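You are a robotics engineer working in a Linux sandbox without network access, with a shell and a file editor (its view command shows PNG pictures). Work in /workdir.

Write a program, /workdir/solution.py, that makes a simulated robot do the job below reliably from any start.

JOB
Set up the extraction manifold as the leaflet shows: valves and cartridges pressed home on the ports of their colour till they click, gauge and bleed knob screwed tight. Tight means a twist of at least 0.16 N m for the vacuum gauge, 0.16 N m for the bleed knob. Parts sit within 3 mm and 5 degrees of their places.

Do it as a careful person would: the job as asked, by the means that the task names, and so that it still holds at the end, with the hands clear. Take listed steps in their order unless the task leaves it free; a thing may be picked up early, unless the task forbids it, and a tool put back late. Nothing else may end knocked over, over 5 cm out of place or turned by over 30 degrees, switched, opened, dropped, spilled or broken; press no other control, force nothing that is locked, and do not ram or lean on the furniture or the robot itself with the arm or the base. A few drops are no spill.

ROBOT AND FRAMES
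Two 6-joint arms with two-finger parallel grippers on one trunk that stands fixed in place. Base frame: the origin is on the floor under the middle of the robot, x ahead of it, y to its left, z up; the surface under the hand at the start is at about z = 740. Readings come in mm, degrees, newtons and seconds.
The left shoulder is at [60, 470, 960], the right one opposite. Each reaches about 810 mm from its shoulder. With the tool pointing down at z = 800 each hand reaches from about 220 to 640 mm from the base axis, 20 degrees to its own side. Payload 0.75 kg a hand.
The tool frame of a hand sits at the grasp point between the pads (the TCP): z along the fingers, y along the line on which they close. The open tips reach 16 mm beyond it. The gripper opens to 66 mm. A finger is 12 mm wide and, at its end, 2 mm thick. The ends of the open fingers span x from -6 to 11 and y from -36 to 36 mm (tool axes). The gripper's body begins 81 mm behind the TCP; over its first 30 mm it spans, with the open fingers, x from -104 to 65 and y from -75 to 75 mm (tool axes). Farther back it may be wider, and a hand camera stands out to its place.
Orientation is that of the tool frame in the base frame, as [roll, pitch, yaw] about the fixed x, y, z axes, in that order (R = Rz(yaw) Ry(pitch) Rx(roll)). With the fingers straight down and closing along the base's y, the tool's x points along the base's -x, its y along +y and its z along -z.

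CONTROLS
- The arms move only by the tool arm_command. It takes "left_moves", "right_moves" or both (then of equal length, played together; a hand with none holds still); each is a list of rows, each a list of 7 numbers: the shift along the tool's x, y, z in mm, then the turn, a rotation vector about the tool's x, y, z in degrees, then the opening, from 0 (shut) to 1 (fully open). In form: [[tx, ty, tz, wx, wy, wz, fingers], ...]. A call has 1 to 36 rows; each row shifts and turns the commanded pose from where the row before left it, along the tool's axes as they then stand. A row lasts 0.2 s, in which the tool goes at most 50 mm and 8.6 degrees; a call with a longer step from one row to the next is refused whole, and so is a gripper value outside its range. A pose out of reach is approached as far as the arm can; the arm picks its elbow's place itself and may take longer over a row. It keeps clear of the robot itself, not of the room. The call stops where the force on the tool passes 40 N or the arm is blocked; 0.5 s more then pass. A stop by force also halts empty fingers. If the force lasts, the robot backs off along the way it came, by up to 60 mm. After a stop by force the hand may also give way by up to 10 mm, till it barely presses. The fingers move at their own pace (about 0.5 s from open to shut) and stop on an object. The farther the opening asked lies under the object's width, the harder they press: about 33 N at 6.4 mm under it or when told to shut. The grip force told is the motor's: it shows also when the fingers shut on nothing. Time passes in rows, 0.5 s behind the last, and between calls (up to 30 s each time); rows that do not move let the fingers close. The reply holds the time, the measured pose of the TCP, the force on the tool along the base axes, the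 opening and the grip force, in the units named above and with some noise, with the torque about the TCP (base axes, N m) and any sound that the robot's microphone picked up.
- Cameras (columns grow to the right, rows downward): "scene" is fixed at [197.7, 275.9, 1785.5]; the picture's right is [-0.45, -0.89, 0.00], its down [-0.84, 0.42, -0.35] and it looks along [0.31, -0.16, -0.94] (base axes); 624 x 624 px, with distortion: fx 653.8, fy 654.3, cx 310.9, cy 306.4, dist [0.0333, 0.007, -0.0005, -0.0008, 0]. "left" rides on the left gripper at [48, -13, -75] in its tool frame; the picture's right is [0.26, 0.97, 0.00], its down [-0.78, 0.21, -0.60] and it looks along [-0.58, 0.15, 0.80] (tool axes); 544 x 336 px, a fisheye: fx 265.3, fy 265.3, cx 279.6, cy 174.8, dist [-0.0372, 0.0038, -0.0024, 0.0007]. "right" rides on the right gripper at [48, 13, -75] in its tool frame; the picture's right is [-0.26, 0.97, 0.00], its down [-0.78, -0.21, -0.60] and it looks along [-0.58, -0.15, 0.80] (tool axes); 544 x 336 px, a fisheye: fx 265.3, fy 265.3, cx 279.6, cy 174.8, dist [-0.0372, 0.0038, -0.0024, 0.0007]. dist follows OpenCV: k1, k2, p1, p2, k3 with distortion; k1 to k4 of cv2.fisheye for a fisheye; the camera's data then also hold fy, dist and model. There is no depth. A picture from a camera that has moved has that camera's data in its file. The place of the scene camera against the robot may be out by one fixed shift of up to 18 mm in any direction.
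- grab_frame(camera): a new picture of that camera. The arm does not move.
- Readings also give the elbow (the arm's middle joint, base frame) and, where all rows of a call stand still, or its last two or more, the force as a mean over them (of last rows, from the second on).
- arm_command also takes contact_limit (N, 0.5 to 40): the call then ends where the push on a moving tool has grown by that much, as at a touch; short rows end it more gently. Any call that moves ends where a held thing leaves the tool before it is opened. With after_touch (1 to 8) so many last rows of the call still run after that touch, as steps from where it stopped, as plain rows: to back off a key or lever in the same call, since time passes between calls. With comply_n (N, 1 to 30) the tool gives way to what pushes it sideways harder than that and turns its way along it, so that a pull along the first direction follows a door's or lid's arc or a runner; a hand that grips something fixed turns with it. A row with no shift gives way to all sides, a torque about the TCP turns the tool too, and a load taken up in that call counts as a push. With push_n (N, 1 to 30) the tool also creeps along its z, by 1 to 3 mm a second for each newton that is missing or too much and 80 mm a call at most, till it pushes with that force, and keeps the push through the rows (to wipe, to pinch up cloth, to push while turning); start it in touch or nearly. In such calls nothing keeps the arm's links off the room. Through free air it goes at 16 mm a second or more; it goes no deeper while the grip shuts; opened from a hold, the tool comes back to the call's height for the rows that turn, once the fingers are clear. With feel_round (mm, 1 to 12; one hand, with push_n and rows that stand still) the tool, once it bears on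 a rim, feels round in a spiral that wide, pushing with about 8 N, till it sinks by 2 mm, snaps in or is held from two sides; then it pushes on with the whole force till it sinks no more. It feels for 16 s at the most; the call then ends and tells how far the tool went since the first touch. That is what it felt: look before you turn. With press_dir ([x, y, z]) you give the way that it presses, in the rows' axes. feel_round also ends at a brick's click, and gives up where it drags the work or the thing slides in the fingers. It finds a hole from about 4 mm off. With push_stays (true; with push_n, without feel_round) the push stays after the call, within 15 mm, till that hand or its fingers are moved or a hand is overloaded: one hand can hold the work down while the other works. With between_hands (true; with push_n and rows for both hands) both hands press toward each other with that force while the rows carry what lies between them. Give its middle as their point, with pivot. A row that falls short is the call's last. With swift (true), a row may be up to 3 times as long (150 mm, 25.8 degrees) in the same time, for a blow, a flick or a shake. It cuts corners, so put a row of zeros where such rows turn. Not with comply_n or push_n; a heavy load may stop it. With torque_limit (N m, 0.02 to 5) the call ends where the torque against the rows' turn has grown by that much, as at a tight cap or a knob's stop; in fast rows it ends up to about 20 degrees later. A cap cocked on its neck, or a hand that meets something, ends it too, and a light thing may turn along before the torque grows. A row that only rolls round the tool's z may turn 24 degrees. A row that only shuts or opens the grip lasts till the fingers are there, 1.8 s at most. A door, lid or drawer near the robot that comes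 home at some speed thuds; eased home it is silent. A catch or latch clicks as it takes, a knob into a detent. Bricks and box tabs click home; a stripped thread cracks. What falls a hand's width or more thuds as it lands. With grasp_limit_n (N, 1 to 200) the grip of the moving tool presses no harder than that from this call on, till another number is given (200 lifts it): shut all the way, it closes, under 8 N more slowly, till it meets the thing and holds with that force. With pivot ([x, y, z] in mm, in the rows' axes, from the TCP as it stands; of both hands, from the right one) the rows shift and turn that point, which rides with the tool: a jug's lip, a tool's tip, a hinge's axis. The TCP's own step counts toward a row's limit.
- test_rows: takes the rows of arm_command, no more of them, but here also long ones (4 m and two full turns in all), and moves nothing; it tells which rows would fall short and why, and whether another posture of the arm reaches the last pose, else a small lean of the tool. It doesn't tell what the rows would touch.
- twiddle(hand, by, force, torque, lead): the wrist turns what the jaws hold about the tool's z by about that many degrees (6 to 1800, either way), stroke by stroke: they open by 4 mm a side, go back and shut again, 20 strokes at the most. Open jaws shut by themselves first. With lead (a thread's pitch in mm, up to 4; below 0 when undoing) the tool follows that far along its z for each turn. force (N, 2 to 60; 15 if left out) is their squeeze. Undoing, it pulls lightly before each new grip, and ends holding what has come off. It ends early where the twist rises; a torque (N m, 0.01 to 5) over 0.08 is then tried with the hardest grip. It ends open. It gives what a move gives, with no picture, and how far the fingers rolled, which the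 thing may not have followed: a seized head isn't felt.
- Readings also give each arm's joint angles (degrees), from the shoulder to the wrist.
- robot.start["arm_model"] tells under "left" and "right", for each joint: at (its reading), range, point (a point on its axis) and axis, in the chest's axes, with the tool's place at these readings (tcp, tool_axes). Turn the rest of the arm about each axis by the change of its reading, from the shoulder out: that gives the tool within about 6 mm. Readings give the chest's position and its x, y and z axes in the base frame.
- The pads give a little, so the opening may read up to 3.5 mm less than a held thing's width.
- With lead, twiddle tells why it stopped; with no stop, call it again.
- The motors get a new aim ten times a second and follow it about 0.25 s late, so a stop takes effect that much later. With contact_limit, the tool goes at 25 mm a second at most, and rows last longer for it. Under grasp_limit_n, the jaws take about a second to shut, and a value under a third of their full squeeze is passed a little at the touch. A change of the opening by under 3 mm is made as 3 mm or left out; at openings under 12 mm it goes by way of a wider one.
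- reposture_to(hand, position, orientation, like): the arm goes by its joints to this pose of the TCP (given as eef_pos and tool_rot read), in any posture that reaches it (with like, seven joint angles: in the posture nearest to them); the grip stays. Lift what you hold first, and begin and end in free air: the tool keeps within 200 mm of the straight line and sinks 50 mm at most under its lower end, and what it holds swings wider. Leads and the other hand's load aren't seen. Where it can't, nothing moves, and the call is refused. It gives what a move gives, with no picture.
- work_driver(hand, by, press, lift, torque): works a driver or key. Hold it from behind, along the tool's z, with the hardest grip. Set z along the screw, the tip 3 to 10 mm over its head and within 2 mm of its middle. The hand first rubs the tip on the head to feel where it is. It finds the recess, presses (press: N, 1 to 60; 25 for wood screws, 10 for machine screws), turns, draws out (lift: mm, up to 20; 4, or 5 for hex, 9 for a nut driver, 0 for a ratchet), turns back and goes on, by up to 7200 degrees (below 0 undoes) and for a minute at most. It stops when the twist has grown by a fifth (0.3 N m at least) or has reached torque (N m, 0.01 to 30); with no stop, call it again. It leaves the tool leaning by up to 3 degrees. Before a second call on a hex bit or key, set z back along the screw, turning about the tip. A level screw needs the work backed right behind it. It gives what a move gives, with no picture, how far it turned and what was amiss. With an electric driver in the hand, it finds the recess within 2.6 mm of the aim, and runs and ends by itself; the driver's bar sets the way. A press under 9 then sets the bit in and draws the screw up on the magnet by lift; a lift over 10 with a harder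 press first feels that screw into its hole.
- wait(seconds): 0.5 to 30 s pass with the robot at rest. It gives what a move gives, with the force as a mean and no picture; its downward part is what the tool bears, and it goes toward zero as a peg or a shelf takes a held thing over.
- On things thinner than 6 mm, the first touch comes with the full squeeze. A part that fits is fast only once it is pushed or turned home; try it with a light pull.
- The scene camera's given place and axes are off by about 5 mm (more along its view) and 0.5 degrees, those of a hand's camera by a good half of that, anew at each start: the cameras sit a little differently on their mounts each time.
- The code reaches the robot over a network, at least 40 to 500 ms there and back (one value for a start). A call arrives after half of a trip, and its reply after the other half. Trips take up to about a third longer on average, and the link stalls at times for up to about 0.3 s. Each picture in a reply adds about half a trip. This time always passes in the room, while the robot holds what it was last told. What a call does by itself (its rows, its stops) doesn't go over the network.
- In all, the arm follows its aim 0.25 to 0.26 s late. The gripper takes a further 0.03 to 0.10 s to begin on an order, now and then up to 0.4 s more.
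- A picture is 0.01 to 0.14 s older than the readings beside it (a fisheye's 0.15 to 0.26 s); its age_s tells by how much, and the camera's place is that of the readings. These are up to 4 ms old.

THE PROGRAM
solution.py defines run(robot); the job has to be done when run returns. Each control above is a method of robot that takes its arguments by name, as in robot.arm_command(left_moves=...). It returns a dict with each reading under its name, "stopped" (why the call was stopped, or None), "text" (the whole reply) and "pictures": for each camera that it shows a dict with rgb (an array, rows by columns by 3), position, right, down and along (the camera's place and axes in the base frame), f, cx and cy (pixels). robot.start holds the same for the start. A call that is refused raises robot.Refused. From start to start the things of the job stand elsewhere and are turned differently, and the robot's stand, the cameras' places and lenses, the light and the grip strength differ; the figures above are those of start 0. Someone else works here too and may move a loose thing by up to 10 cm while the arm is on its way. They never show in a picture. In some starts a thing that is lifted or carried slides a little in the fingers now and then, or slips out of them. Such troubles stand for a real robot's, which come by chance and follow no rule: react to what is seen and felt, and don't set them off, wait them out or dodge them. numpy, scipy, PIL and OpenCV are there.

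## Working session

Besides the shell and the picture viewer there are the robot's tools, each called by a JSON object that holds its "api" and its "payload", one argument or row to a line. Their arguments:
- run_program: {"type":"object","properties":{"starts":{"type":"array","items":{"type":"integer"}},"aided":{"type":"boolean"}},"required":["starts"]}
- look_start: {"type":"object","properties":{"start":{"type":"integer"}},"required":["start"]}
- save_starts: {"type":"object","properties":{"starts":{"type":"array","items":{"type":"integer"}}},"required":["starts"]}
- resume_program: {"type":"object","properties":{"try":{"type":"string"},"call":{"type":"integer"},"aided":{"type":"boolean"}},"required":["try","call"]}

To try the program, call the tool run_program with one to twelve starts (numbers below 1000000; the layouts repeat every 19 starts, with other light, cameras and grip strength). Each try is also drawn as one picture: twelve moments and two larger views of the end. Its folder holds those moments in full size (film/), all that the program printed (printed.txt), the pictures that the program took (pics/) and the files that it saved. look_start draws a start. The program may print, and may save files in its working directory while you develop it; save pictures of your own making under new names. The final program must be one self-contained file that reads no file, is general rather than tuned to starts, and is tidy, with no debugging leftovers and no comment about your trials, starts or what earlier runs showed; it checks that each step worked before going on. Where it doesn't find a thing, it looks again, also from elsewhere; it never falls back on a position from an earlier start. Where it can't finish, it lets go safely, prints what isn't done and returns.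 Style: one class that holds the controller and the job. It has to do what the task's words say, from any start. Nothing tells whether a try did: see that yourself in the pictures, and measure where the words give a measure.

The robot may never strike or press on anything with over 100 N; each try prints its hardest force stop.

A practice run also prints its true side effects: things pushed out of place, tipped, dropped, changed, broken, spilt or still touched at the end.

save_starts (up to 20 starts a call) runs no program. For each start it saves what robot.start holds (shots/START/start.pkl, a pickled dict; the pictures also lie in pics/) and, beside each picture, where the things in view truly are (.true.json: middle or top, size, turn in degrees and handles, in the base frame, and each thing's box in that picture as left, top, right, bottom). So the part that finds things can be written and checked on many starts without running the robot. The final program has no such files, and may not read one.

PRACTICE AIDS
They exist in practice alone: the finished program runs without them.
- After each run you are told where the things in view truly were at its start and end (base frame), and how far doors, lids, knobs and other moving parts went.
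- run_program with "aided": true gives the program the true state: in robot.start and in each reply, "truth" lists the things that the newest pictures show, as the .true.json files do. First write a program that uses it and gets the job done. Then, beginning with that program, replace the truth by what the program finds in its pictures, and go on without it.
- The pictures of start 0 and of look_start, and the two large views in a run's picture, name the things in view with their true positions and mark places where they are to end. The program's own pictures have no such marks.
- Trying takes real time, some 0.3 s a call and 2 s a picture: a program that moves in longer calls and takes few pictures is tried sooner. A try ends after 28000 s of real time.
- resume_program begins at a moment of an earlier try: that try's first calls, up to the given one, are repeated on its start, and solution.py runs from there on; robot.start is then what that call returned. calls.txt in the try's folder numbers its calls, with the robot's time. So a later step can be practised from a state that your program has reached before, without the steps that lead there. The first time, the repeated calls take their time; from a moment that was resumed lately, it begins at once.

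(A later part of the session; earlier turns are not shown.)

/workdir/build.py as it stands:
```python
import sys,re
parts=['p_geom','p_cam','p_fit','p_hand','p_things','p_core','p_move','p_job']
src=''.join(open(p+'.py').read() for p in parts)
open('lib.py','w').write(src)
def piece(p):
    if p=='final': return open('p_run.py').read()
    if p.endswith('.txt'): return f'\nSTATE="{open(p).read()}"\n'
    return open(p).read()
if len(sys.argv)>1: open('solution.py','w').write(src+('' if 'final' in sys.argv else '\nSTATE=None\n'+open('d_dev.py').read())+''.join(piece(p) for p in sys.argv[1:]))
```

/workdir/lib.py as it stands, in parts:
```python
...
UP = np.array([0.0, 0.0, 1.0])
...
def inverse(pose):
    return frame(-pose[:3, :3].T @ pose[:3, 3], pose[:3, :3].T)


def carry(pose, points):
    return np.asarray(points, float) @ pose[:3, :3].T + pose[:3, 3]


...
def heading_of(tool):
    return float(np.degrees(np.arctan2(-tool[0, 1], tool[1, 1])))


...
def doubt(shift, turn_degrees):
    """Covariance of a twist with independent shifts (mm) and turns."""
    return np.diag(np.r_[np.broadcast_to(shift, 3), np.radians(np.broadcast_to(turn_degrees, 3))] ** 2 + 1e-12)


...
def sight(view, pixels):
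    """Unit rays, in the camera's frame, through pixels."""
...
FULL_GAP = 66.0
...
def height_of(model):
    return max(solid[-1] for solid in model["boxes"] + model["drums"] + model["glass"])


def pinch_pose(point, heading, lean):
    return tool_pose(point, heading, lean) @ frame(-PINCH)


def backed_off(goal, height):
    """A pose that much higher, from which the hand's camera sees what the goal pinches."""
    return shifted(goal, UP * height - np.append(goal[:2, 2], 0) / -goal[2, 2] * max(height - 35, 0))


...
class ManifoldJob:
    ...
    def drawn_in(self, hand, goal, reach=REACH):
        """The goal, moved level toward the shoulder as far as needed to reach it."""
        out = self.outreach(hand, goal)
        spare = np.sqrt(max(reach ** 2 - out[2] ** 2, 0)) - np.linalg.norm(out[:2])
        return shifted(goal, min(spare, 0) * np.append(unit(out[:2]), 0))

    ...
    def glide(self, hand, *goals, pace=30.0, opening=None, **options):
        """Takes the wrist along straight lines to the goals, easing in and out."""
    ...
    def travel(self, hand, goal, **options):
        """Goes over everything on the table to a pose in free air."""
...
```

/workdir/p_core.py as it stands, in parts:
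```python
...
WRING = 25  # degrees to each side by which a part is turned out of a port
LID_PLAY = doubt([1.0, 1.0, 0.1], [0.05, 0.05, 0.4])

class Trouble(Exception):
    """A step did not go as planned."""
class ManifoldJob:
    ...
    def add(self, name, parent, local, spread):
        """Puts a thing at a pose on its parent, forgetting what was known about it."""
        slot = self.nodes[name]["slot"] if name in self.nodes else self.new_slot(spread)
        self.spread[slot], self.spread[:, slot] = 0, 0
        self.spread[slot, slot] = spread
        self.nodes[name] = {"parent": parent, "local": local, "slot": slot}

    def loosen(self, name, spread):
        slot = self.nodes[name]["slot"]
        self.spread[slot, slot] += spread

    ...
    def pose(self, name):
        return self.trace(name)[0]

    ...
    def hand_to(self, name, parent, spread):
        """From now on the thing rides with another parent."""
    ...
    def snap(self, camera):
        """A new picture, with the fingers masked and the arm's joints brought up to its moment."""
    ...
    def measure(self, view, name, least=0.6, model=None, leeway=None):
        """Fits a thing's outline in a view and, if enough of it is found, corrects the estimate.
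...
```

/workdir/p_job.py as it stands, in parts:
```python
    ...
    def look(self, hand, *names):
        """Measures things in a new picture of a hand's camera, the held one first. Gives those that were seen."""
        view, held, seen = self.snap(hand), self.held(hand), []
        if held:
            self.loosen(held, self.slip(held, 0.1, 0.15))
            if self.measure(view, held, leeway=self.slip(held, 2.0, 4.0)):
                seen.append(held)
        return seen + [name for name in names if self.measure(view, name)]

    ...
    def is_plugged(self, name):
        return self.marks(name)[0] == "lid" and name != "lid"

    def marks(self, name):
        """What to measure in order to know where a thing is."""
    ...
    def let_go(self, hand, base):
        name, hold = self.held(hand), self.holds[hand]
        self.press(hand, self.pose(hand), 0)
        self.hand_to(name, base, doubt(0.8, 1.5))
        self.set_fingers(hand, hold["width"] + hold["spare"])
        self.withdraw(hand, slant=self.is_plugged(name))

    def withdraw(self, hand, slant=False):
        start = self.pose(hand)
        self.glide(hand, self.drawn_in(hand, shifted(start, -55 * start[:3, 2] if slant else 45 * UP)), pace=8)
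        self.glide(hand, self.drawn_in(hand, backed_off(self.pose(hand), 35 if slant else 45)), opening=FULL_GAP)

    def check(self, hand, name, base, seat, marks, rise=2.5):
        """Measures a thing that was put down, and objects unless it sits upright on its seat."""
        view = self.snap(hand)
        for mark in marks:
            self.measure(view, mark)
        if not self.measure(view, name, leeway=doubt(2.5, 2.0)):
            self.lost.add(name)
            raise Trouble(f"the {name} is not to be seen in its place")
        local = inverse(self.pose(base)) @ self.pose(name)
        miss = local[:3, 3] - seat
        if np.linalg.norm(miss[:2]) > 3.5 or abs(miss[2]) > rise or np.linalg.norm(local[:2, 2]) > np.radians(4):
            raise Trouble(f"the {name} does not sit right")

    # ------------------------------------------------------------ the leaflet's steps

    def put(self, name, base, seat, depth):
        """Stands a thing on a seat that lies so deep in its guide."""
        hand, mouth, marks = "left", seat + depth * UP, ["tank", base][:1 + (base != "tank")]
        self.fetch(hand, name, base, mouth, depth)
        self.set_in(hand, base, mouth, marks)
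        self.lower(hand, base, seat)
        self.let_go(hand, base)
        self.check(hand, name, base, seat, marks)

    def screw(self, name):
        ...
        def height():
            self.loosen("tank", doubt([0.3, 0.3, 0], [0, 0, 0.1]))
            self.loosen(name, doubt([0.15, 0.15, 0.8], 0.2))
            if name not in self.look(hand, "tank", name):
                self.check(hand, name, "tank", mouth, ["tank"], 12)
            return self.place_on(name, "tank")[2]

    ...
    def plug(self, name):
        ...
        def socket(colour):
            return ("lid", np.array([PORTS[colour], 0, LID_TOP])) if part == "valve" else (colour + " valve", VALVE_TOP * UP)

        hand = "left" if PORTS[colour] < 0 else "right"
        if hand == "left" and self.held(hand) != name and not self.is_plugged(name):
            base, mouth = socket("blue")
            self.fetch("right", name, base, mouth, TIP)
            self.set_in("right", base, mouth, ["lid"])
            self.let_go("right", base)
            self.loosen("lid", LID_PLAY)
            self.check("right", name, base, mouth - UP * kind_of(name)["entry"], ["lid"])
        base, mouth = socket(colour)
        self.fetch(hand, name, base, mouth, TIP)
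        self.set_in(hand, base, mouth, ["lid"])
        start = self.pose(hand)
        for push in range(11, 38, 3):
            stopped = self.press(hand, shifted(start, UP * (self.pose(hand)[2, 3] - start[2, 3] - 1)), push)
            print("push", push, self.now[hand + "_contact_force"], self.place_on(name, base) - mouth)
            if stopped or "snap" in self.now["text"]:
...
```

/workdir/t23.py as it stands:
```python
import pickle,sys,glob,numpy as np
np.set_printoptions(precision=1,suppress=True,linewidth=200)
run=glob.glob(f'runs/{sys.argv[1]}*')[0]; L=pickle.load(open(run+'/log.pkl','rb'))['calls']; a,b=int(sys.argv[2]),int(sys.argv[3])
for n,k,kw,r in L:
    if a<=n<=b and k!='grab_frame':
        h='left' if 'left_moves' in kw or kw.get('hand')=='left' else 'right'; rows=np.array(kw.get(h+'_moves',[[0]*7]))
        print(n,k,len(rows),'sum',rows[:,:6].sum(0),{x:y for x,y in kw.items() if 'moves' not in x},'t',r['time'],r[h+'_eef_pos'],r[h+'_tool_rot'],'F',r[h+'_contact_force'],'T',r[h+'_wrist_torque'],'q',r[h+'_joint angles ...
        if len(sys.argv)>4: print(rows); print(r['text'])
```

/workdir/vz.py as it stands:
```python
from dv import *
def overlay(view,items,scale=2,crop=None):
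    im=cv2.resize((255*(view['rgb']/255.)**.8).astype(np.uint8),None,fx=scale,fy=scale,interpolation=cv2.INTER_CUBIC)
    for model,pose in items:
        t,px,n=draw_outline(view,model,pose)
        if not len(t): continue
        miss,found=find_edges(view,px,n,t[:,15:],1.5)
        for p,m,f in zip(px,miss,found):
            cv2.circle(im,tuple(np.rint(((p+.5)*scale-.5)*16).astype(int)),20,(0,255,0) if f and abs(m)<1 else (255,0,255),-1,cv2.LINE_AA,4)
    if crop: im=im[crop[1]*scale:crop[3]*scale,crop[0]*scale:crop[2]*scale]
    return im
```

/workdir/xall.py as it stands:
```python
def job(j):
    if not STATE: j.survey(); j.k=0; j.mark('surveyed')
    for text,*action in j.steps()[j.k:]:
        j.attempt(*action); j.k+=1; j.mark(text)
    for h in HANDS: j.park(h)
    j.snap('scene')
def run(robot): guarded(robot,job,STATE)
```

View /workdir/v/a.png

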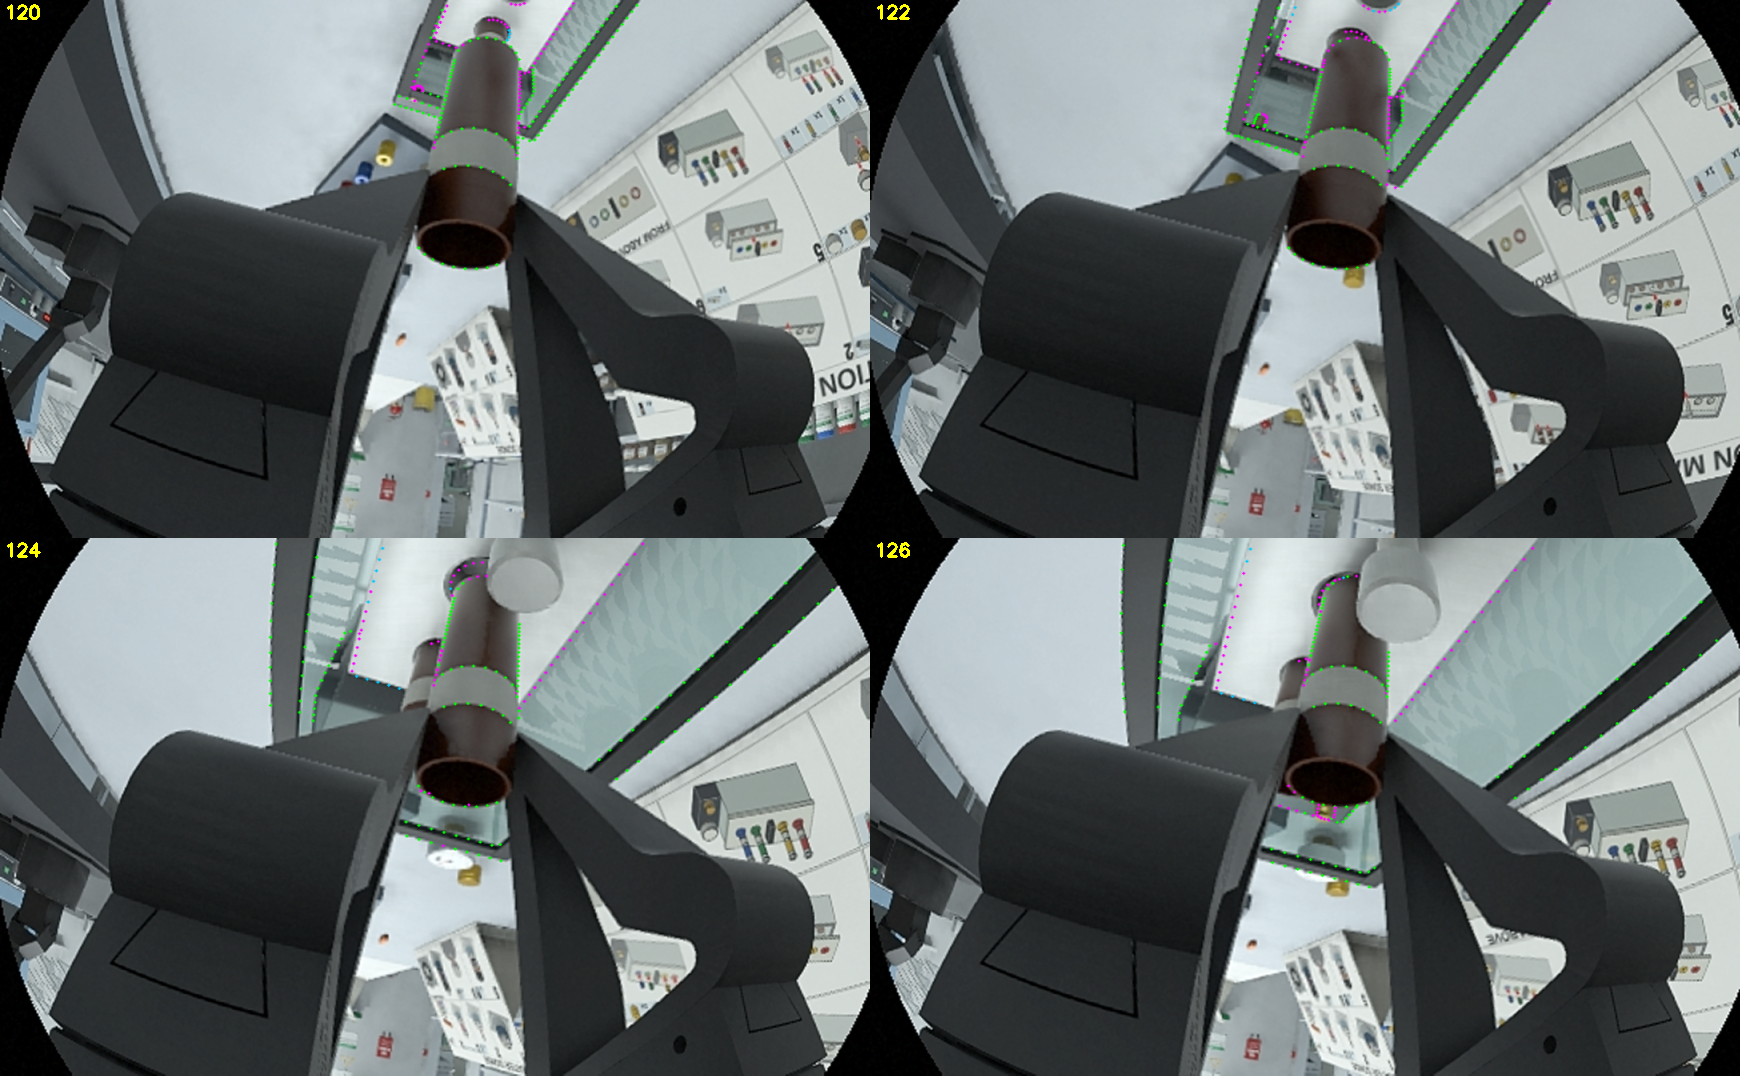

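```bash
cd /workdir && python3 - <<'E'
import re
def sub(f,a,b,c=1):
    s=open(f).read(); assert a in s,(f,a); open(f,'w').write(s.replace(a,b) if c==0 else s.replace(a,b,c))
sub('p_core.py','LID_PLAY = doubt([1.0, 1.0, 0.1], [0.05, 0.05, 0.4])','PLAY = doubt([1.0, 1.0, 0.05], [0.03, 0.03, 0.4])  # how far a touch may jog a thing that stands')
sub('p_job.py','LID_PLAY','PLAY',0)
sub('p_job.py','if self.measure(view, name)]','if self.measure(view, name, leeway=2 * PLAY)]')
sub('p_job.py','''        self.glide(hand, self.drawn_in(hand, backed_off(self.pose(hand), 35 if slant else 45)), opening=FULL_GAP)
''','''        self.glide(hand, self.drawn_in(hand, backed_off(start, 100)), opening=FULL_GAP)
''')
a=open('p_job.py').read(); i=a.index('    def check('); k=a.index("    # ------------------------------------------------------------ the leaflet's steps")
a=a[:i]+'''    def sight(self, hand, name, marks):
        """Measures a thing that was put down, from other sides too if it is not seen at once."""
        for side in (0, 25, -25):
            if side:
                top = carry(self.pose(name), UP * height_of(self.shapes[name]))
                self.travel(hand, backed_off(pinch_pose(top, heading_of(start) + side, 28), 100))
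            else:
                start = self.pose(hand)
            view = self.snap(hand)
            for mark in marks:
                self.measure(view, mark, leeway=2 * PLAY)
            if self.measure(view, name, 0.55, leeway=doubt(2.0, 2.0)):
                return
        self.lost.add(name)
        raise Trouble(f"the {name} is not to be seen in its place")

    def check(self, hand, name, base, seat, marks):
        """Objects unless a thing that was put down sits upright on its seat."""
        self.sight(hand, name, marks)
        local = inverse(self.pose(base)) @ self.pose(name)
        miss = local[:3, 3] - seat
        if np.linalg.norm(miss[:2]) > 5 or miss[2] > 3 or np.linalg.norm(local[:2, 2]) > np.radians(6):
            raise Trouble(f"the {name} does not sit right")

'''+a[k:]
open('p_job.py','w').write(a)
sub('p_job.py','self.check(hand, name, "tank", mouth, ["tank"], 12)','self.sight(hand, name, ["tank"])')
sub('p_job.py','''        self.hand_to(name, base, doubt(0.8, 1.5))
''','''        self.hand_to(name, base, doubt(0.8, 1.5))
        self.loosen(self.marks(name)[0] if self.is_plugged(name) else base, PLAY)
''')
sub('p_job.py','''            self.let_go("right", base)
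            self.loosen("lid", PLAY)
''','''            self.let_go("right", base)
''')
sub('p_job.py','''        self.let_go(hand, base)
        self.loosen("lid", PLAY)
''','''        self.let_go(hand, base)
''')
sub('p_job.py','def sight(self, hand','def spot(self, hand'); sub('p_job.py','self.sight(hand','self.spot(hand',0)
E
grep -n "spot\|PLAY" p_job.py; python3 build.py runs/031_start0/state_193.txt xall.py
```

```text
22:        return seen + [name for name in names if self.measure(view, name, leeway=2 * PLAY)]
146:            self.loosen("lid", PLAY)
227:        self.loosen(self.marks(name)[0] if self.is_plugged(name) else base, PLAY)
236:    def spot(self, hand, name, marks):
246:                self.measure(view, mark, leeway=2 * PLAY)
254:        self.spot(hand, name, marks)
292:                self.spot(hand, name, ["tank"])
```

{"api": "resume_program", "payload": {
  "try": "031_start0",
  "call": 193,
  "aided": true
}}

```text
start 0: the program ran to its end; ended at 2192 s after 770 calls; force stops 0; side effects: none; picture: runs/032_start0/film.png
truly, at the start (base frame, mm): vial rack middle [391.0, 325.0, 781.0], turned -103.0 degrees; amber vial middle [555.0, 358.0, 782.0], turned -115.0 degrees; amber vial middle [536.0, 317.0, 782.0], turned -115.0 degrees; amber vial middle [517.0, 275.0, 782.0], turned -115.0 degrees; amber vial middle [497.0, 233.0, 782.0], turned -115.0 degrees; manifold lid middle [739.0, 365.0, 760.0], turned -97.0 degrees; flow valve middle [463.0, -269.0, 764.0], turned -110.0 degrees; flow valve middle [495.0, -183.0, 764.0], turned -110.0 degrees; flow valve middle [447.0, -312.0, 764.0], turned -110.0 degrees; flow valve middle [479.0, -226.0, 764.0], turned -110.0 degrees; extraction cartridge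 middle [526.0, -243.0, 786.0], turned -110.0 degrees; extraction cartridge middle [494.0, -329.0, 787.0], turned -110.0 degrees; extraction cartridge middle [542.0, -200.0, 786.0], turned -110.0 degrees; extraction cartridge middle [510.0, -286.0, 787.0], turned -110.0 degrees; vacuum gauge middle [613.0, -227.0, 757.0], turned -79.0 degrees; bleed knob middle [661.0, -311.0, 750.0], turned -106.0 degrees
truly, at the end (base frame, mm): vial rack middle [536.0, 71.0, 792.0], turned -90.0 degrees; manifold lid middle [536.0, 70.0, 858.0], turned -90.0 degrees; flow valve middle [536.0, 145.0, 862.0], turned -36.0 degrees; flow valve middle [536.0, 105.0, 862.0], turned -34.0 degrees; flow valve middle [536.0, 35.0, 862.0], turned -119.0 degrees; flow valve middle [536.0, -5.0, 862.0], turned -65.0 degrees; extraction cartridge middle [536.0, 145.0, 907.0], turned -143.0 degrees; extraction cartridge middle [536.0, 104.0, 907.0], turned -31.0 degrees; extraction cartridge middle [536.0, 35.0, 907.0], turned -71.0 degrees; extraction cartridge middle [535.0, -5.0, 907.0], turned -58.0 degrees; vacuum gauge middle [566.0, -74.0, 807.0], turned -119.0 degrees; bleed knob middle [500.0, -74.0, 800.0], turned 155.0 degrees
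```

```bash
cd /workdir; grep -v '^$' runs/032_start0/printed.txt | grep -vE ': ok ' | cut -c1-190 | head -230
```

```text
plan vial 3 {'at': 64.0, 'width': 22.0, 'weight': 0.2, 'lean': 16.0, 'spare': 10.0, 'hover': 14.0, 'entry': 4.0, 'push': 3.0, 'from': 89.7, 'to': -35.0, 'score': 11.3}
== MARK vial 3 into the rack call 229 t=419.8
plan vial 4 {'at': 64.0, 'width': 22.0, 'weight': 0.2, 'lean': 16.0, 'spare': 10.0, 'hover': 14.0, 'entry': 4.0, 'push': 3.0, 'from': 84.6, 'to': -85.0, 'score': 7.5}
== MARK vial 4 into the rack call 266 t=483.8
plan knob {'at': 12.0, 'width': 26.0, 'weight': 0.1, 'lean': 20.0, 'spare': 10.0, 'hover': 14.0, 'entry': 1.4, 'push': 5.0, 'from': 15.0, 'to': 40.0, 'score': 9.9}
  [278] right knob: FAIL 0.00/0/s0 0.00/0/s0 [0. 0. 0.] [0. 0. 0.] true [694.0, -350.0, 750.0] yaw 126.0 tilt 0 z [740.0, 759.0] est-true [-32.5  46.1  -0.5]
Trouble: the knob is not where it was.
plan knob {'at': 12.0, 'width': 26.0, 'weight': 0.1, 'lean': 28.0, 'spare': 10.0, 'hover': 14.0, 'entry': 1.4, 'push': 5.0, 'from': 10.0, 'to': 40.0, 'score': 8.9}
0 56.17222673299682 true [501.0, -74.0, 807.0] yaw 156.0 tilt 0 z [798.0, 817.0] est-true [-0.1  4.9 -0.8]
twist 32 20 110 -0.1 19.3 [0.33, 0.05, 0.1]
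twist 32 20 110 -0.11 20.0 [0.36, 0.08, 0.12]
twist 32 20 110 -0.09 19.5 [0.36, 0.04, 0.13]
twist 32 20 110 -0.15 19.3 [0.37, 0.06, 0.08]
  [328] right tank: FAIL 0.58/82/s1 0.62/89/s1 [0. 0. 0.] [0. 0. 0.] 
4 55.330176269114645 true [502.0, -74.0, 806.0] yaw 147.0 tilt 0 z [796.0, 815.0] est-true [-1.2  4.7 -0.6]
twist 32 20 110 -0.13 19.8 [0.4, 0.07, 0.12]
twist 32 20 110 -0.14 20.0 [0.44, -0.03, 0.11]
twist 32 20 110 -0.18 20.0 [0.46, 0.05, 0.11]
twist 32 20 110 -0.13 19.5 [0.37, 0.07, 0.1]
  [333] right tank: FAIL 0.59/81/s1 0.63/88/s1 [0. 0. 0.] [0. 0. 0.] 
8 54.39633004907705 true [502.0, -74.0, 805.0] yaw 142.0 tilt 0 z [795.0, 814.0] est-true [-1.3  4.8 -0.5]
twist 32 20 110 -0.15 20.0 [0.41, 0.01, 0.1]
twist 32 20 110 -0.18 19.5 [0.47, -0.01, 0.1]
twist 32 20 110 -0.13 19.7 [0.38, 0.02, 0.1]
twist 32 20 110 -0.13 19.9 [0.39, 0.05, 0.11]
12 52.98786187717985 true [502.0, -74.0, 803.0] yaw 141.0 tilt 0 z [794.0, 813.0] est-true [-0.9  4.5  0.1]
twist 32 20 110 -0.23 19.2 [0.47, 0.03, 0.06]
twist 32 20 110 -0.13 19.4 [0.43, -0.04, 0.12]
twist 32 20 110 -0.21 19.7 [0.43, 0.03, 0.05]
twist 32 20 110 -0.15 19.5 [0.41, 0.04, 0.1]
16 51.63241887589015 true [502.0, -74.0, 802.0] yaw 140.0 tilt 0 z [793.0, 812.0] est-true [-0.9  4.5 -0.3]
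twist 32 20 110 -0.16 19.3 [0.43, 0.04, 0.1]
twist 32 20 110 -0.13 19.8 [0.39, 0.05, 0.11]
twist 32 20 110 -0.07 19.8 [0.35, -0.03, 0.13]
twist 32 20 110 -0.15 19.3 [0.37, 0.06, 0.08]
20 50.48637904641055 true [502.0, -74.0, 801.0] yaw 140.0 tilt 0 z [791.0, 810.0] est-true [-0.8  4.3 -0.5]
twist 32 20 110 -0.18 19.4 [0.42, 0.05, 0.08]
twist 32 20 110 -0.13 19.9 [0.41, 0.0, 0.12]
twist 32 20 110 -0.15 18.9 [0.44, 0.06, 0.12]
twist 32 20 110 0.15 19.8 [0.29, -0.04, 0.32]
24 49.3165458251533 true [502.0, -74.0, 800.0] yaw 159.0 tilt 0 z [790.0, 809.0] est-true [-0.8  4.3 -0.6]
twist 32 20 110 0.13 19.7 [0.29, -0.01, 0.3]
twist 32 20 110 0.09 19.7 [0.31, 0.01, 0.28]
== MARK knob screwed tight call 359 t=837.2
plan gauge {'at': 23.0, 'width': 44.0, 'weight': 0.6, 'lean': 32.0, 'spare': 9.0, 'hover': 14.0, 'entry': 4.5, 'push': 5.0, 'from': 70.0, 'to': 45.0, 'score': 10.4}
0 52.63227091460453 true [567.0, -74.0, 810.0] yaw -104.0 tilt 0 z [793.0, 826.0] est-true [-1.   4.3 -0.3]
twist 40 30 85 -0.16 12.8 [0.28, -0.03, 0.03]
twist 40 30 85 -0.24 12.9 [0.36, 0.06, 0.04]
twist 40 30 85 -0.21 13.4 [0.43, -0.07, 0.07]
twist 40 30 85 -0.22 13.3 [0.36, 0.04, 0.05]
4 52.08146927004941 true [567.0, -74.0, 809.0] yaw 32.0 tilt 0 z [792.0, 826.0] est-true [-1.3  4.4  0.1]
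twist 40 30 85 -0.18 13.0 [0.42, -0.01, 0.11]
twist 40 30 85 -0.17 13.2 [0.35, -0.02, 0.07]
twist 40 30 85 -0.08 12.8 [0.3, -0.05, 0.12]
twist 40 30 85 -0.24 13.3 [0.4, 0.02, 0.05]
8 51.30478179275531 true [567.0, -74.0, 808.0] yaw 168.0 tilt 0 z [792.0, 825.0] est-true [-1.3  4.5  0.4]
twist 40 30 85 -0.22 12.7 [0.29, 0.06, 0.01]
twist 40 30 85 -0.22 11.6 [0.44, -0.05, 0.08]
twist 40 30 85 -0.23 12.5 [0.48, -0.02, 0.11]
twist 40 30 85 -0.29 12.9 [0.47, 0.04, 0.06]
12 50.66613075472151 true [567.0, -74.0, 808.0] yaw -58.0 tilt 0 z [791.0, 824.0] est-true [-1.5  4.5 -0.3]
twist 40 30 85 -0.12 13.0 [0.29, -0.01, 0.08]
twist 40 30 85 -0.28 12.7 [0.42, 0.0, 0.02]
twist 40 30 85 -0.17 12.6 [0.41, 0.01, 0.13]
twist 40 30 85 -0.17 13.0 [0.36, 0.0, 0.09]
16 50.10469707326649 true [567.0, -74.0, 807.0] yaw 76.0 tilt 0 z [791.0, 824.0] est-true [-1.4  4.4  0.2]
twist 40 30 85 -0.22 12.3 [0.4, 0.03, 0.08]
twist 40 30 85 -0.22 12.7 [0.41, 0.06, 0.1]
twist 40 30 85 -0.18 13.0 [0.42, -0.03, 0.11]
twist 40 30 85 -0.11 12.8 [0.32, 0.01, 0.13]
20 49.58244510832856 true [567.0, -74.0, 807.0] yaw -119.0 tilt 0 z [790.0, 823.0] est-true [-1.4  4.4 -0.3]
twist 40 30 85 -0.06 12.4 [0.34, 0.01, 0.19]
twist 40 30 85 -0.11 12.2 [0.38, 0.06, 0.18]
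twist 40 30 85 -0.13 12.0 [0.39, 0.05, 0.17]
twist 40 30 85 0.06 12.0 [0.24, -0.14, 0.18]
24 49.31007555741007 true [567.0, -74.0, 807.0] yaw -119.0 tilt 0 z [790.0, 823.0] est-true [-1.5  4.5 -0.6]
twist 40 30 85 0.05 12.8 [0.33, -0.07, 0.26]
twist 40 30 85 -0.08 12.4 [0.33, 0.0, 0.16]
twist 40 30 85 -0.09 12.0 [0.31, 0.03, 0.15]
twist 40 30 85 -0.03 12.3 [0.31, -0.1, 0.15]
28 49.21998294313164 true [567.0, -74.0, 807.0] yaw -119.0 tilt 0 z [790.0, 823.0] est-true [-1.6  4.4 -0.7]
twist 40 30 85 -0.13 12.4 [0.34, 0.04, 0.13]
twist 40 30 85 0.01 12.2 [0.32, 0.05, 0.26]
twist 40 30 85 -0.01 12.4 [0.37, -0.03, 0.24]
twist 40 30 85 -0.02 11.9 [0.27, -0.15, 0.12]
== MARK gauge screwed tight call 441 t=1130.6
plan lid {'at': 31.0, 'width': 13.5, 'weight': 4.3, 'lean': 40.0, 'spare': 12.0, 'hover': 14.0, 'entry': 4.5, 'push': 0.0, 'from': 90.0, 'to': -0.0, 'score': 9.9}
   [463] t=1178.9 stopped=stopped in row 7 (left hand): the arm was blocked; the commanded pose is now the measured one []
Trouble: the left arm was stopped on its way.
  [486] left  tank: FAIL None None [0. 0. 0.] [0. 0. 0.] 
== MARK lid onto the tank call 486 t=1220.3
plan yellow valve {'at': 24.0, 'width': 16.8, 'weight': 0.0, 'lean': 36.0, 'spare': 16.0, 'hover': 12.0, 'entry': 2.8, 'push': 9.0, 'from': 104.9, 'to': 45.0, 'score': 9.0}
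plan yellow valve {'at': 24.0, 'width': 16.8, 'weight': 0.0, 'lean': 44.0, 'spare': 16.0, 'hover': 12.0, 'entry': 2.8, 'push': 9.0, 'from': 14.9, 'to': -20.0, 'score': 8.7}
   [560] t=1373.8 stopped=None ['heard: snap']
push 11 [-0.9, -0.7, 14.6] [-0.5 -0.4 -8. ]
== MARK yellow valve pressed home call 564 t=1383.0
plan red valve {'at': 24.0, 'width': 16.8, 'weight': 0.0, 'lean': 36.0, 'spare': 16.0, 'hover': 12.0, 'entry': 2.8, 'push': 9.0, 'from': 104.7, 'to': 45.0, 'score': 9.1}
plan red valve {'at': 24.0, 'width': 16.8, 'weight': 0.0, 'lean': 40.0, 'spare': 16.0, 'hover': 12.0, 'entry': 2.8, 'push': 9.0, 'from': 14.7, 'to': -20.0, 'score': 8.5}
push 11 [3.5, -2.0, 12.2] [ 0.2  0.5 -4.4]
   [635] t=1529.3 stopped=None ['heard: snap']
push 14 [4.1, -2.4, 13.7] [-0.4 -0.4 -8.4]
== MARK red valve pressed home call 639 t=1538.3
plan green valve {'at': 24.0, 'width': 16.8, 'weight': 0.0, 'lean': 48.0, 'spare': 16.0, 'hover': 12.0, 'entry': 2.8, 'push': 9.0, 'from': 159.7, 'to': 40.0, 'score': 8.5}
push 11 [-3.5, -5.1, 11.6] [-0.3  0.8 -4.5]
push 14 [-2.4, -2.5, 14.2] [-0.3  0.8 -5. ]
push 17 [-4.6, -5.7, 17.7] [-0.4  0.4 -5.4]
   [673] t=1606.3 stopped=None ['heard: snap']
push 20 [-2.0, -3.5, 17.6] [ 0.1  0.1 -9.4]
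== MARK green valve pressed home call 677 t=1615.6
plan blue valve {'at': 24.0, 'width': 16.8, 'weight': 0.0, 'lean': 40.0, 'spare': 16.0, 'hover': 12.0, 'entry': 2.8, 'push': 9.0, 'from': 109.8, 'to': 45.0, 'score': 9.1}
push 11 [2.8, 2.4, 13.6] [-0.5  0.4 -4.5]
push 14 [5.8, 5.9, 18.4] [-0.6  0.4 -4.8]
push 17 [-6.2, -5.9, 16.7] [-0.5  0.4 -4.8]
push 20 [-1.3, -1.6, 20.5] [-0.3  0.5 -5.3]
   [709] t=1670.7 stopped=None ['heard: snap']
push 23 [-5.1, -5.5, 20.7] [ 0.6 -0.5 -9.3]
== MARK blue valve pressed home call 713 t=1680.5
plan yellow cartridge {'at': 30.0, 'width': 16.0, 'weight': 0.1, 'lean': 40.0, 'spare': 16.0, 'hover': 12.0, 'entry': 2.3, 'push': 9.0, 'from': 99.8, 'to': 45.0, 'score': 10.2}
plan yellow cartridge {'at': 30.0, 'width': 16.0, 'weight': 0.1, 'lean': 44.0, 'spare': 16.0, 'hover': 12.0, 'entry': 2.3, 'push': 9.0, 'from': 9.8, 'to': -20.0, 'score': 9.6}
push 11 [1.1, -1.4, 15.6] [ 0.5  0.3 -2. ]
push 14 [0.1, 0.5, 14.7] [ 0.3 -0.1 -2.8]
push 17 [-1.2, 0.3, 17.9] [ 0.3  0.  -3. ]
push 20 [-0.7, -1.1, 20.9] [ 0.2  0.  -3.2]
push 23 [-0.8, 0.1, 24.8] [ 0.4  0.1 -3.7]
   [791] t=1838.1 stopped=None ['heard: snap']
push 26 [2.2, -2.2, 21.9] [-0.3 -0.8 -7. ]
== MARK yellow cartridge pressed home call 795 t=1847.3
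plan red cartridge {'at': 30.0, 'width': 16.0, 'weight': 0.1, 'lean': 40.0, 'spare': 16.0, 'hover': 12.0, 'entry': 2.3, 'push': 9.0, 'from': 174.9, 'to': 45.0, 'score': 10.0}
  [810] right red cartridge: FAIL 0.59/16/s0 0.67/18/s0 [0. 0. 0.] [0. 0. 0.] true [522.0, -245.0, 787.0] yaw -110.0 tilt 0 z [749.0, 824.0] est-true [ 3.4  4.7 -0.9]
plan red cartridge {'at': 30.0, 'width': 16.0, 'weight': 0.1, 'lean': 48.0, 'spare': 16.0, 'hover': 12.0, 'entry': 2.3, 'push': 9.0, 'from': 89.8, 'to': -55.0, 'score': 9.1}
  [849] left  red cartridge: FAIL 0.06/2/s0 0.44/15/s0 [0. 0. 0.] [0. 0. 0.] true [535.0, -6.0, 912.0] yaw -130.0 tilt 1 z [874.0, 950.0] est-true [ 0.5  5.8 -1.6]
  [853] left  red cartridge: FAIL 0.00/0/s0 0.42/15/s1 [0. 0. 0.] [0. 0. 0.] true [533.0, -4.0, 934.0] yaw -130.0 tilt 1 z [897.0, 972.0] est-true [ 0.9  4.8 -0.8]
  [869] left  red cartridge: FAIL 0.58/18/s0 0.73/22/s0 [0. 0. 0.] [0. 0. 0.] true [537.0, 147.0, 912.0] yaw -144.0 tilt 3 z [874.0, 950.0] est-true [ 0.1  3.9 -0.4]
push 11 [-2.8, 3.8, 15.0] [ 0.9  1.  -2.2]
push 14 [-2.0, 0.7, 15.6] [ 0.4  0.7 -3.4]
push 17 [4.6, -1.6, 13.8] [ 0.5  0.5 -4.7]
   [873] t=2010.3 stopped=None ['heard: snap']
push 20 [3.1, -1.1, 19.0] [ 0.5  0.2 -6.6]
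== MARK red cartridge pressed home call 877 t=2020.4
plan green cartridge {'at': 30.0, 'width': 16.0, 'weight': 0.1, 'lean': 48.0, 'spare': 16.0, 'hover': 12.0, 'entry': 2.3, 'push': 9.0, 'from': 114.9, 'to': 45.0, 'score': 9.6}
push 11 [2.3, 2.8, 14.8] [ 0.4  0.5 -3.4]
push 14 [0.5, 0.3, 17.1] [ 0.2  0.4 -4. ]
   [917] t=2098.9 stopped=None ['heard: snap']
push 17 [2.8, 3.5, 19.9] [ 0.5  0.6 -7.7]
== MARK green cartridge pressed home call 921 t=2109.0
plan blue cartridge {'at': 30.0, 'width': 16.0, 'weight': 0.1, 'lean': 40.0, 'spare': 16.0, 'hover': 12.0, 'entry': 2.3, 'push': 9.0, 'from': 104.9, 'to': 45.0, 'score': 10.2}
push 11 [-5.7, -5.9, 12.7] [ 0.   0.2 -4. ]
push 14 [1.9, 2.2, 16.6] [ 0.2  0.2 -4.1]
   [956] t=2171.0 stopped=None ['heard: snap']
push 17 [-2.8, -1.2, 15.3] [ 0.5  0.1 -7.9]
== MARK blue cartridge pressed home call 960 t=2181.3
== MARK end call 963 t=2191.7
```

View /workdir/runs/032_start0/film.png

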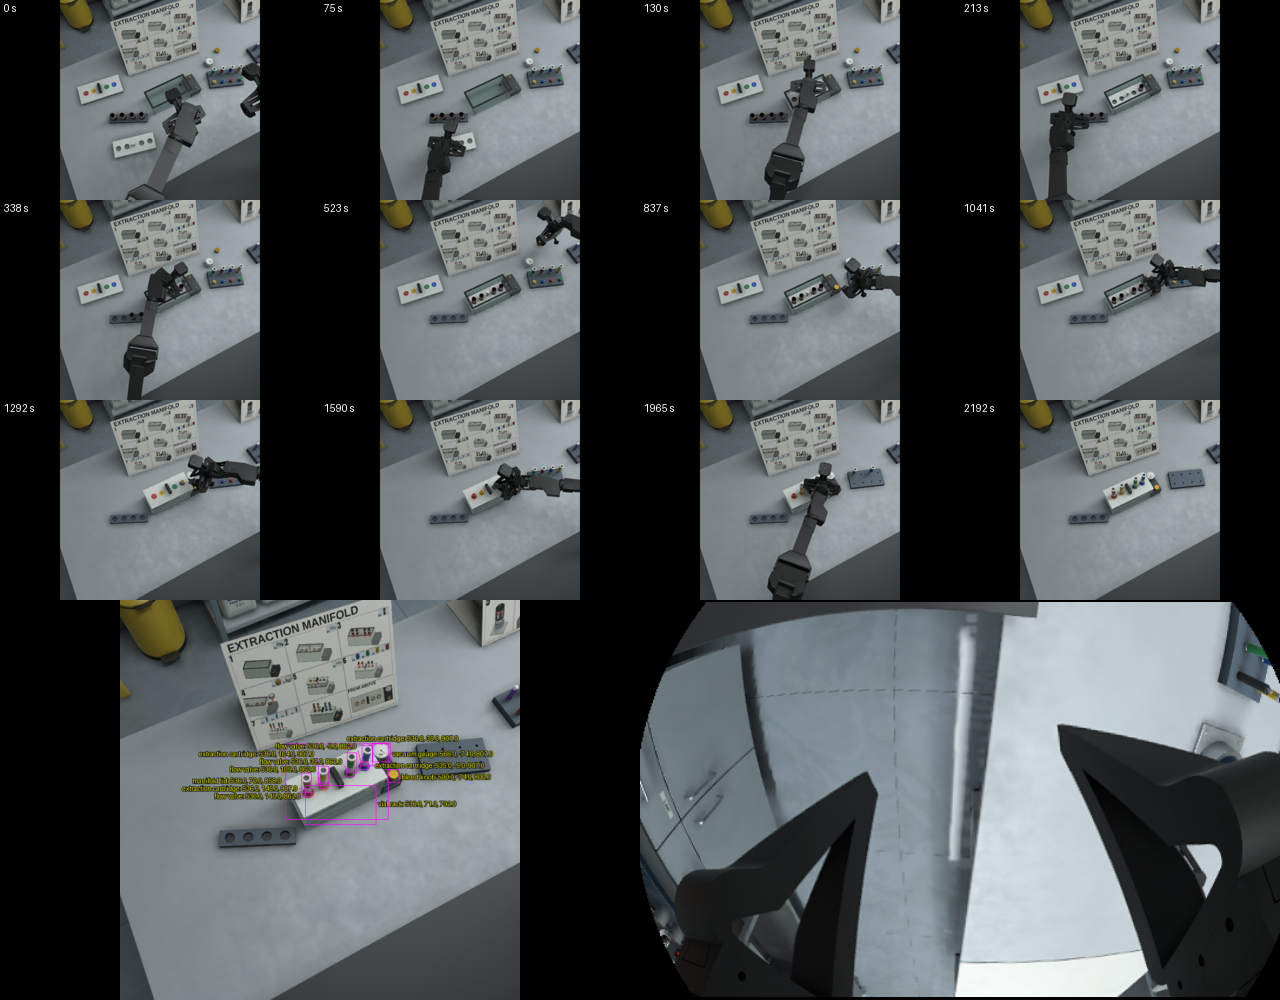

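```bash
cd /workdir && python3 t23.py 032 452 470 | cut -c1-260; grep -v '^$' runs/032_start0/printed.txt | grep -E '^\s+\[(44[0-9]|45[0-9]|46[0-9]|47[0-9]|48[0-9])\]' | cut -c1-190; python3 show.py 032 810 843 845 849 853 869 s=1.2 c=3
```

```text
453 arm_command 10 sum [-2.2  0.9 60.1 -0.  -0.1  0. ] {} t 1164.1 [723.7, 368.6, 825.2] [-177.9, 39.8, 175.2] F [-0.3, -0.6, -1.3] T [0.06, -0.17, -0.05] q [8.8, 50.9, 0.0, 63.6, -1.2, 25.7, 4.1] 65.9 None
455 arm_command 8 sum [ 6.7  0.4 25.3 -0.1 -0.  -0. ] {} t 1167.5 [733.7, 366.5, 801.8] [-177.8, 39.5, 175.4] F [-1.4, -0.2, -0.5] T [-0.04, 0.09, 0.01] q [8.9, 55.7, 0.0, 58.7, -1.2, 26.1, 4.4] 26.0 None
457 arm_command 8 sum [13.7  1.  17.6 -0.1 -0.1  0. ] {} t 1170.7 [735.1, 367.4, 781.0] [-178.4, 39.8, 175.1] F [-6.9, 2.6, -0.6] T [-0.08, -0.17, 0.02] q [8.9, 58.2, 0.0, 58.2, -2.4, 23.9, 5.3] 26.0 None
459 arm_command 1 sum [0. 0. 0. 0. 0. 0.] {'grasp_limit_n': 200} t 1172.6 [736.1, 366.9, 781.6] [-178.2, 40.1, 175.3] F [1.6, 0.6, -0.7] T [0.0, -0.13, -0.03] q [8.9, 58.2, 0.0, 58.2, -2.2, 23.6, 5.3] 13.7 None
461 arm_command 8 sum [-23.3  -1.3 -20.9   0.1  -1.4  -0.1] {} t 1175.9 [735.5, 366.4, 796.2] [-178.2, 39.9, 175.2] F [9.0, -0.5, -5.2] T [0.01, 0.27, 0.03] q [9.0, 56.6, 0.0, 58.3, -2.0, 25.3, 5.0] 13.7 None
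463 arm_command 28 sum [  63.3 -309.9 -246.8   -2.8    1.8   -6.3] {} t 1178.9 [724.2, 368.0, 817.7] [-178.5, 34.0, 175.0] F [5.0, -0.2, -1.4] T [0.07, -0.04, 0.0] q [8.9, 54.4, 0.0, 55.8, -1.3, 35.9, 4.2] 13.7 stopped in row 7 (left hand): the arm was blocked
464 arm_command 15 sum [-34.4  -1.3 -49.3   0.1   0.    0.1] {} t 1182.8 [718.3, 369.4, 856.8] [-178.8, 32.0, 174.9] F [-3.0, 0.1, -4.9] T [0.02, -0.15, 0.02] q [8.9, 50.8, 0.0, 54.1, -1.3, 43.1, 4.2] 13.7 None
465 arm_command 25 sum [ 114.5 -306.4 -182.3   -3.6   -5.9   -5.6] {} t 1188.8 [509.3, 74.5, 950.9] [-179.9, 39.4, -179.0] F [0.2, -0.2, -3.2] T [0.02, 0.13, 0.12] q [50.9, 34.7, 0.0, 68.3, -36.7, 56.2, 67.1] 13.7 None
467 arm_command 11 sum [16.9 -1.4 56.4  0.7 -0.3 -0.4] {} t 1192.6 [532.2, 75.3, 897.4] [-178.6, 40.0, -178.2] F [5.8, -6.5, -2.7] T [0.08, 0.15, 0.16] q [48.9, 40.4, 0.0, 68.9, -39.6, 49.1, 71.0] 13.7 None
469 arm_command 7 sum [ 4.8 -0.9  5.5  0.2  0.1 -0.1] {} t 1195.6 [532.6, 74.3, 888.6] [-178.6, 39.6, -178.4] F [0.3, 0.2, -4.3] T [0.02, -0.03, -0.07] q [48.8, 41.3, 0.0, 69.0, -39.5, 48.2, 71.2] 13.7 None
  [446] left  tank: ok 0.92/225/s1 [ 0.3 -1.   0.2] [-0.   0.1 -0. ] 
  [448] left  tank: ok 0.92/182/s2 [-0.6 -0.3 -0.1] [ 0.1  0.1 -0.1] 
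  [450] left  tank: ok 0.94/171/s2 [-0.1  0.7 -0.3] [ 0.2  0.1 -0. ] 
  [452] left  lid: ok 0.93/233/s3 [ 1.6 -0.8 -1.2] [ 0.1  0.2 -0.1] 
  [454] left  lid: ok 0.92/231/s1 [-0.1  0.4 -0.5] [0.1 0.1 0. ] 
  [456] left  lid: ok 0.90/227/s1 0.89/226/s1 [0.3 0.3 0.3] [0.1 0.1 0. ] 
  [458] left  lid: ok 0.76/163/s1 0.77/164/s1 [-0.2 -0.1 -0.3] [ 0. -0. -0.] 
  [460] left  lid: ok 0.87/181/s6 0.86/179/s0 [0.6 0.  0.6] [ 0.2 -0.4  0.3] true [739.0, 365.0, 760.0] yaw -97.0 tilt 0 z [740.0, 780.0] est-true [-1.9  4.1 -0.5]
  [462] left  lid: ok 0.83/172/s0 0.84/175/s0 [ 0. -0.  0.] [ 0.  -0.1 -0. ] true [738.0, 364.0, 774.0] yaw -97.0 tilt 0 z [754.0, 795.0] est-true [-1.4  4.8 -0. ]
   [463] t=1178.9 stopped=stopped in row 7 (left hand): the arm was blocked; the commanded pose is now the measured one []
  [466] left  lid: ok 0.83/173/s0 0.84/176/s0 [ 0.1  0.  -0. ] [-0. -0. -0.] true [513.0, 73.0, 930.0] yaw -90.0 tilt 1 z [907.0, 952.0] est-true [ 0.1  3.3 -1.6]
  [466] left  tank: ok 1.00/18/s1 [ 1.1 -0.2  0.2] [-0.  -0.1 -0.1] 
  [468] left  lid: ok 0.83/173/s0 0.84/176/s0 [ 0. -0. -0.] [-0.  0. -0.] true [535.0, 74.0, 875.0] yaw -90.0 tilt 1 z [854.0, 897.0] est-true [ 0.3  3.2 -1.1]
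  [468] left  tank: ok 0.95/19/s1 [-0.4 -0.  -0.1] [-0. -0.  0.] 
  [470] left  lid: ok 0.81/169/s0 0.82/172/s0 [ 0. -0. -0.] [-0. -0. -0.] true [536.0, 73.0, 867.0] yaw -91.0 tilt 0 z [846.0, 887.0] est-true [-0.2  3.2 -1.9]
  [470] left  tank: ok 0.94/16/s0 [-0.  0.  0.] [-0. -0.  0.] 
  [480] left  lid: ok 0.81/170/s1 0.82/171/s0 [ 0. -0. -0.] [-0.1  0.   0.1] true [535.0, 70.0, 860.0] yaw -91.0 tilt 0 z [840.0, 881.0] est-true [-0.1  3.6 -1.1]
  [480] left  tank: ok 0.83/15/s0 1.00/18/s0 [-0.1  0.  -0.1] [-0. -0.  0.] 
  [486] left  tank: FAIL None None [0. 0. 0.] [0. 0. 0.] 
  [486] left  lid: ok 0.97/231/s2 [-0.8 -0.1 -1.1] [0.3 1.  0.3] 
```

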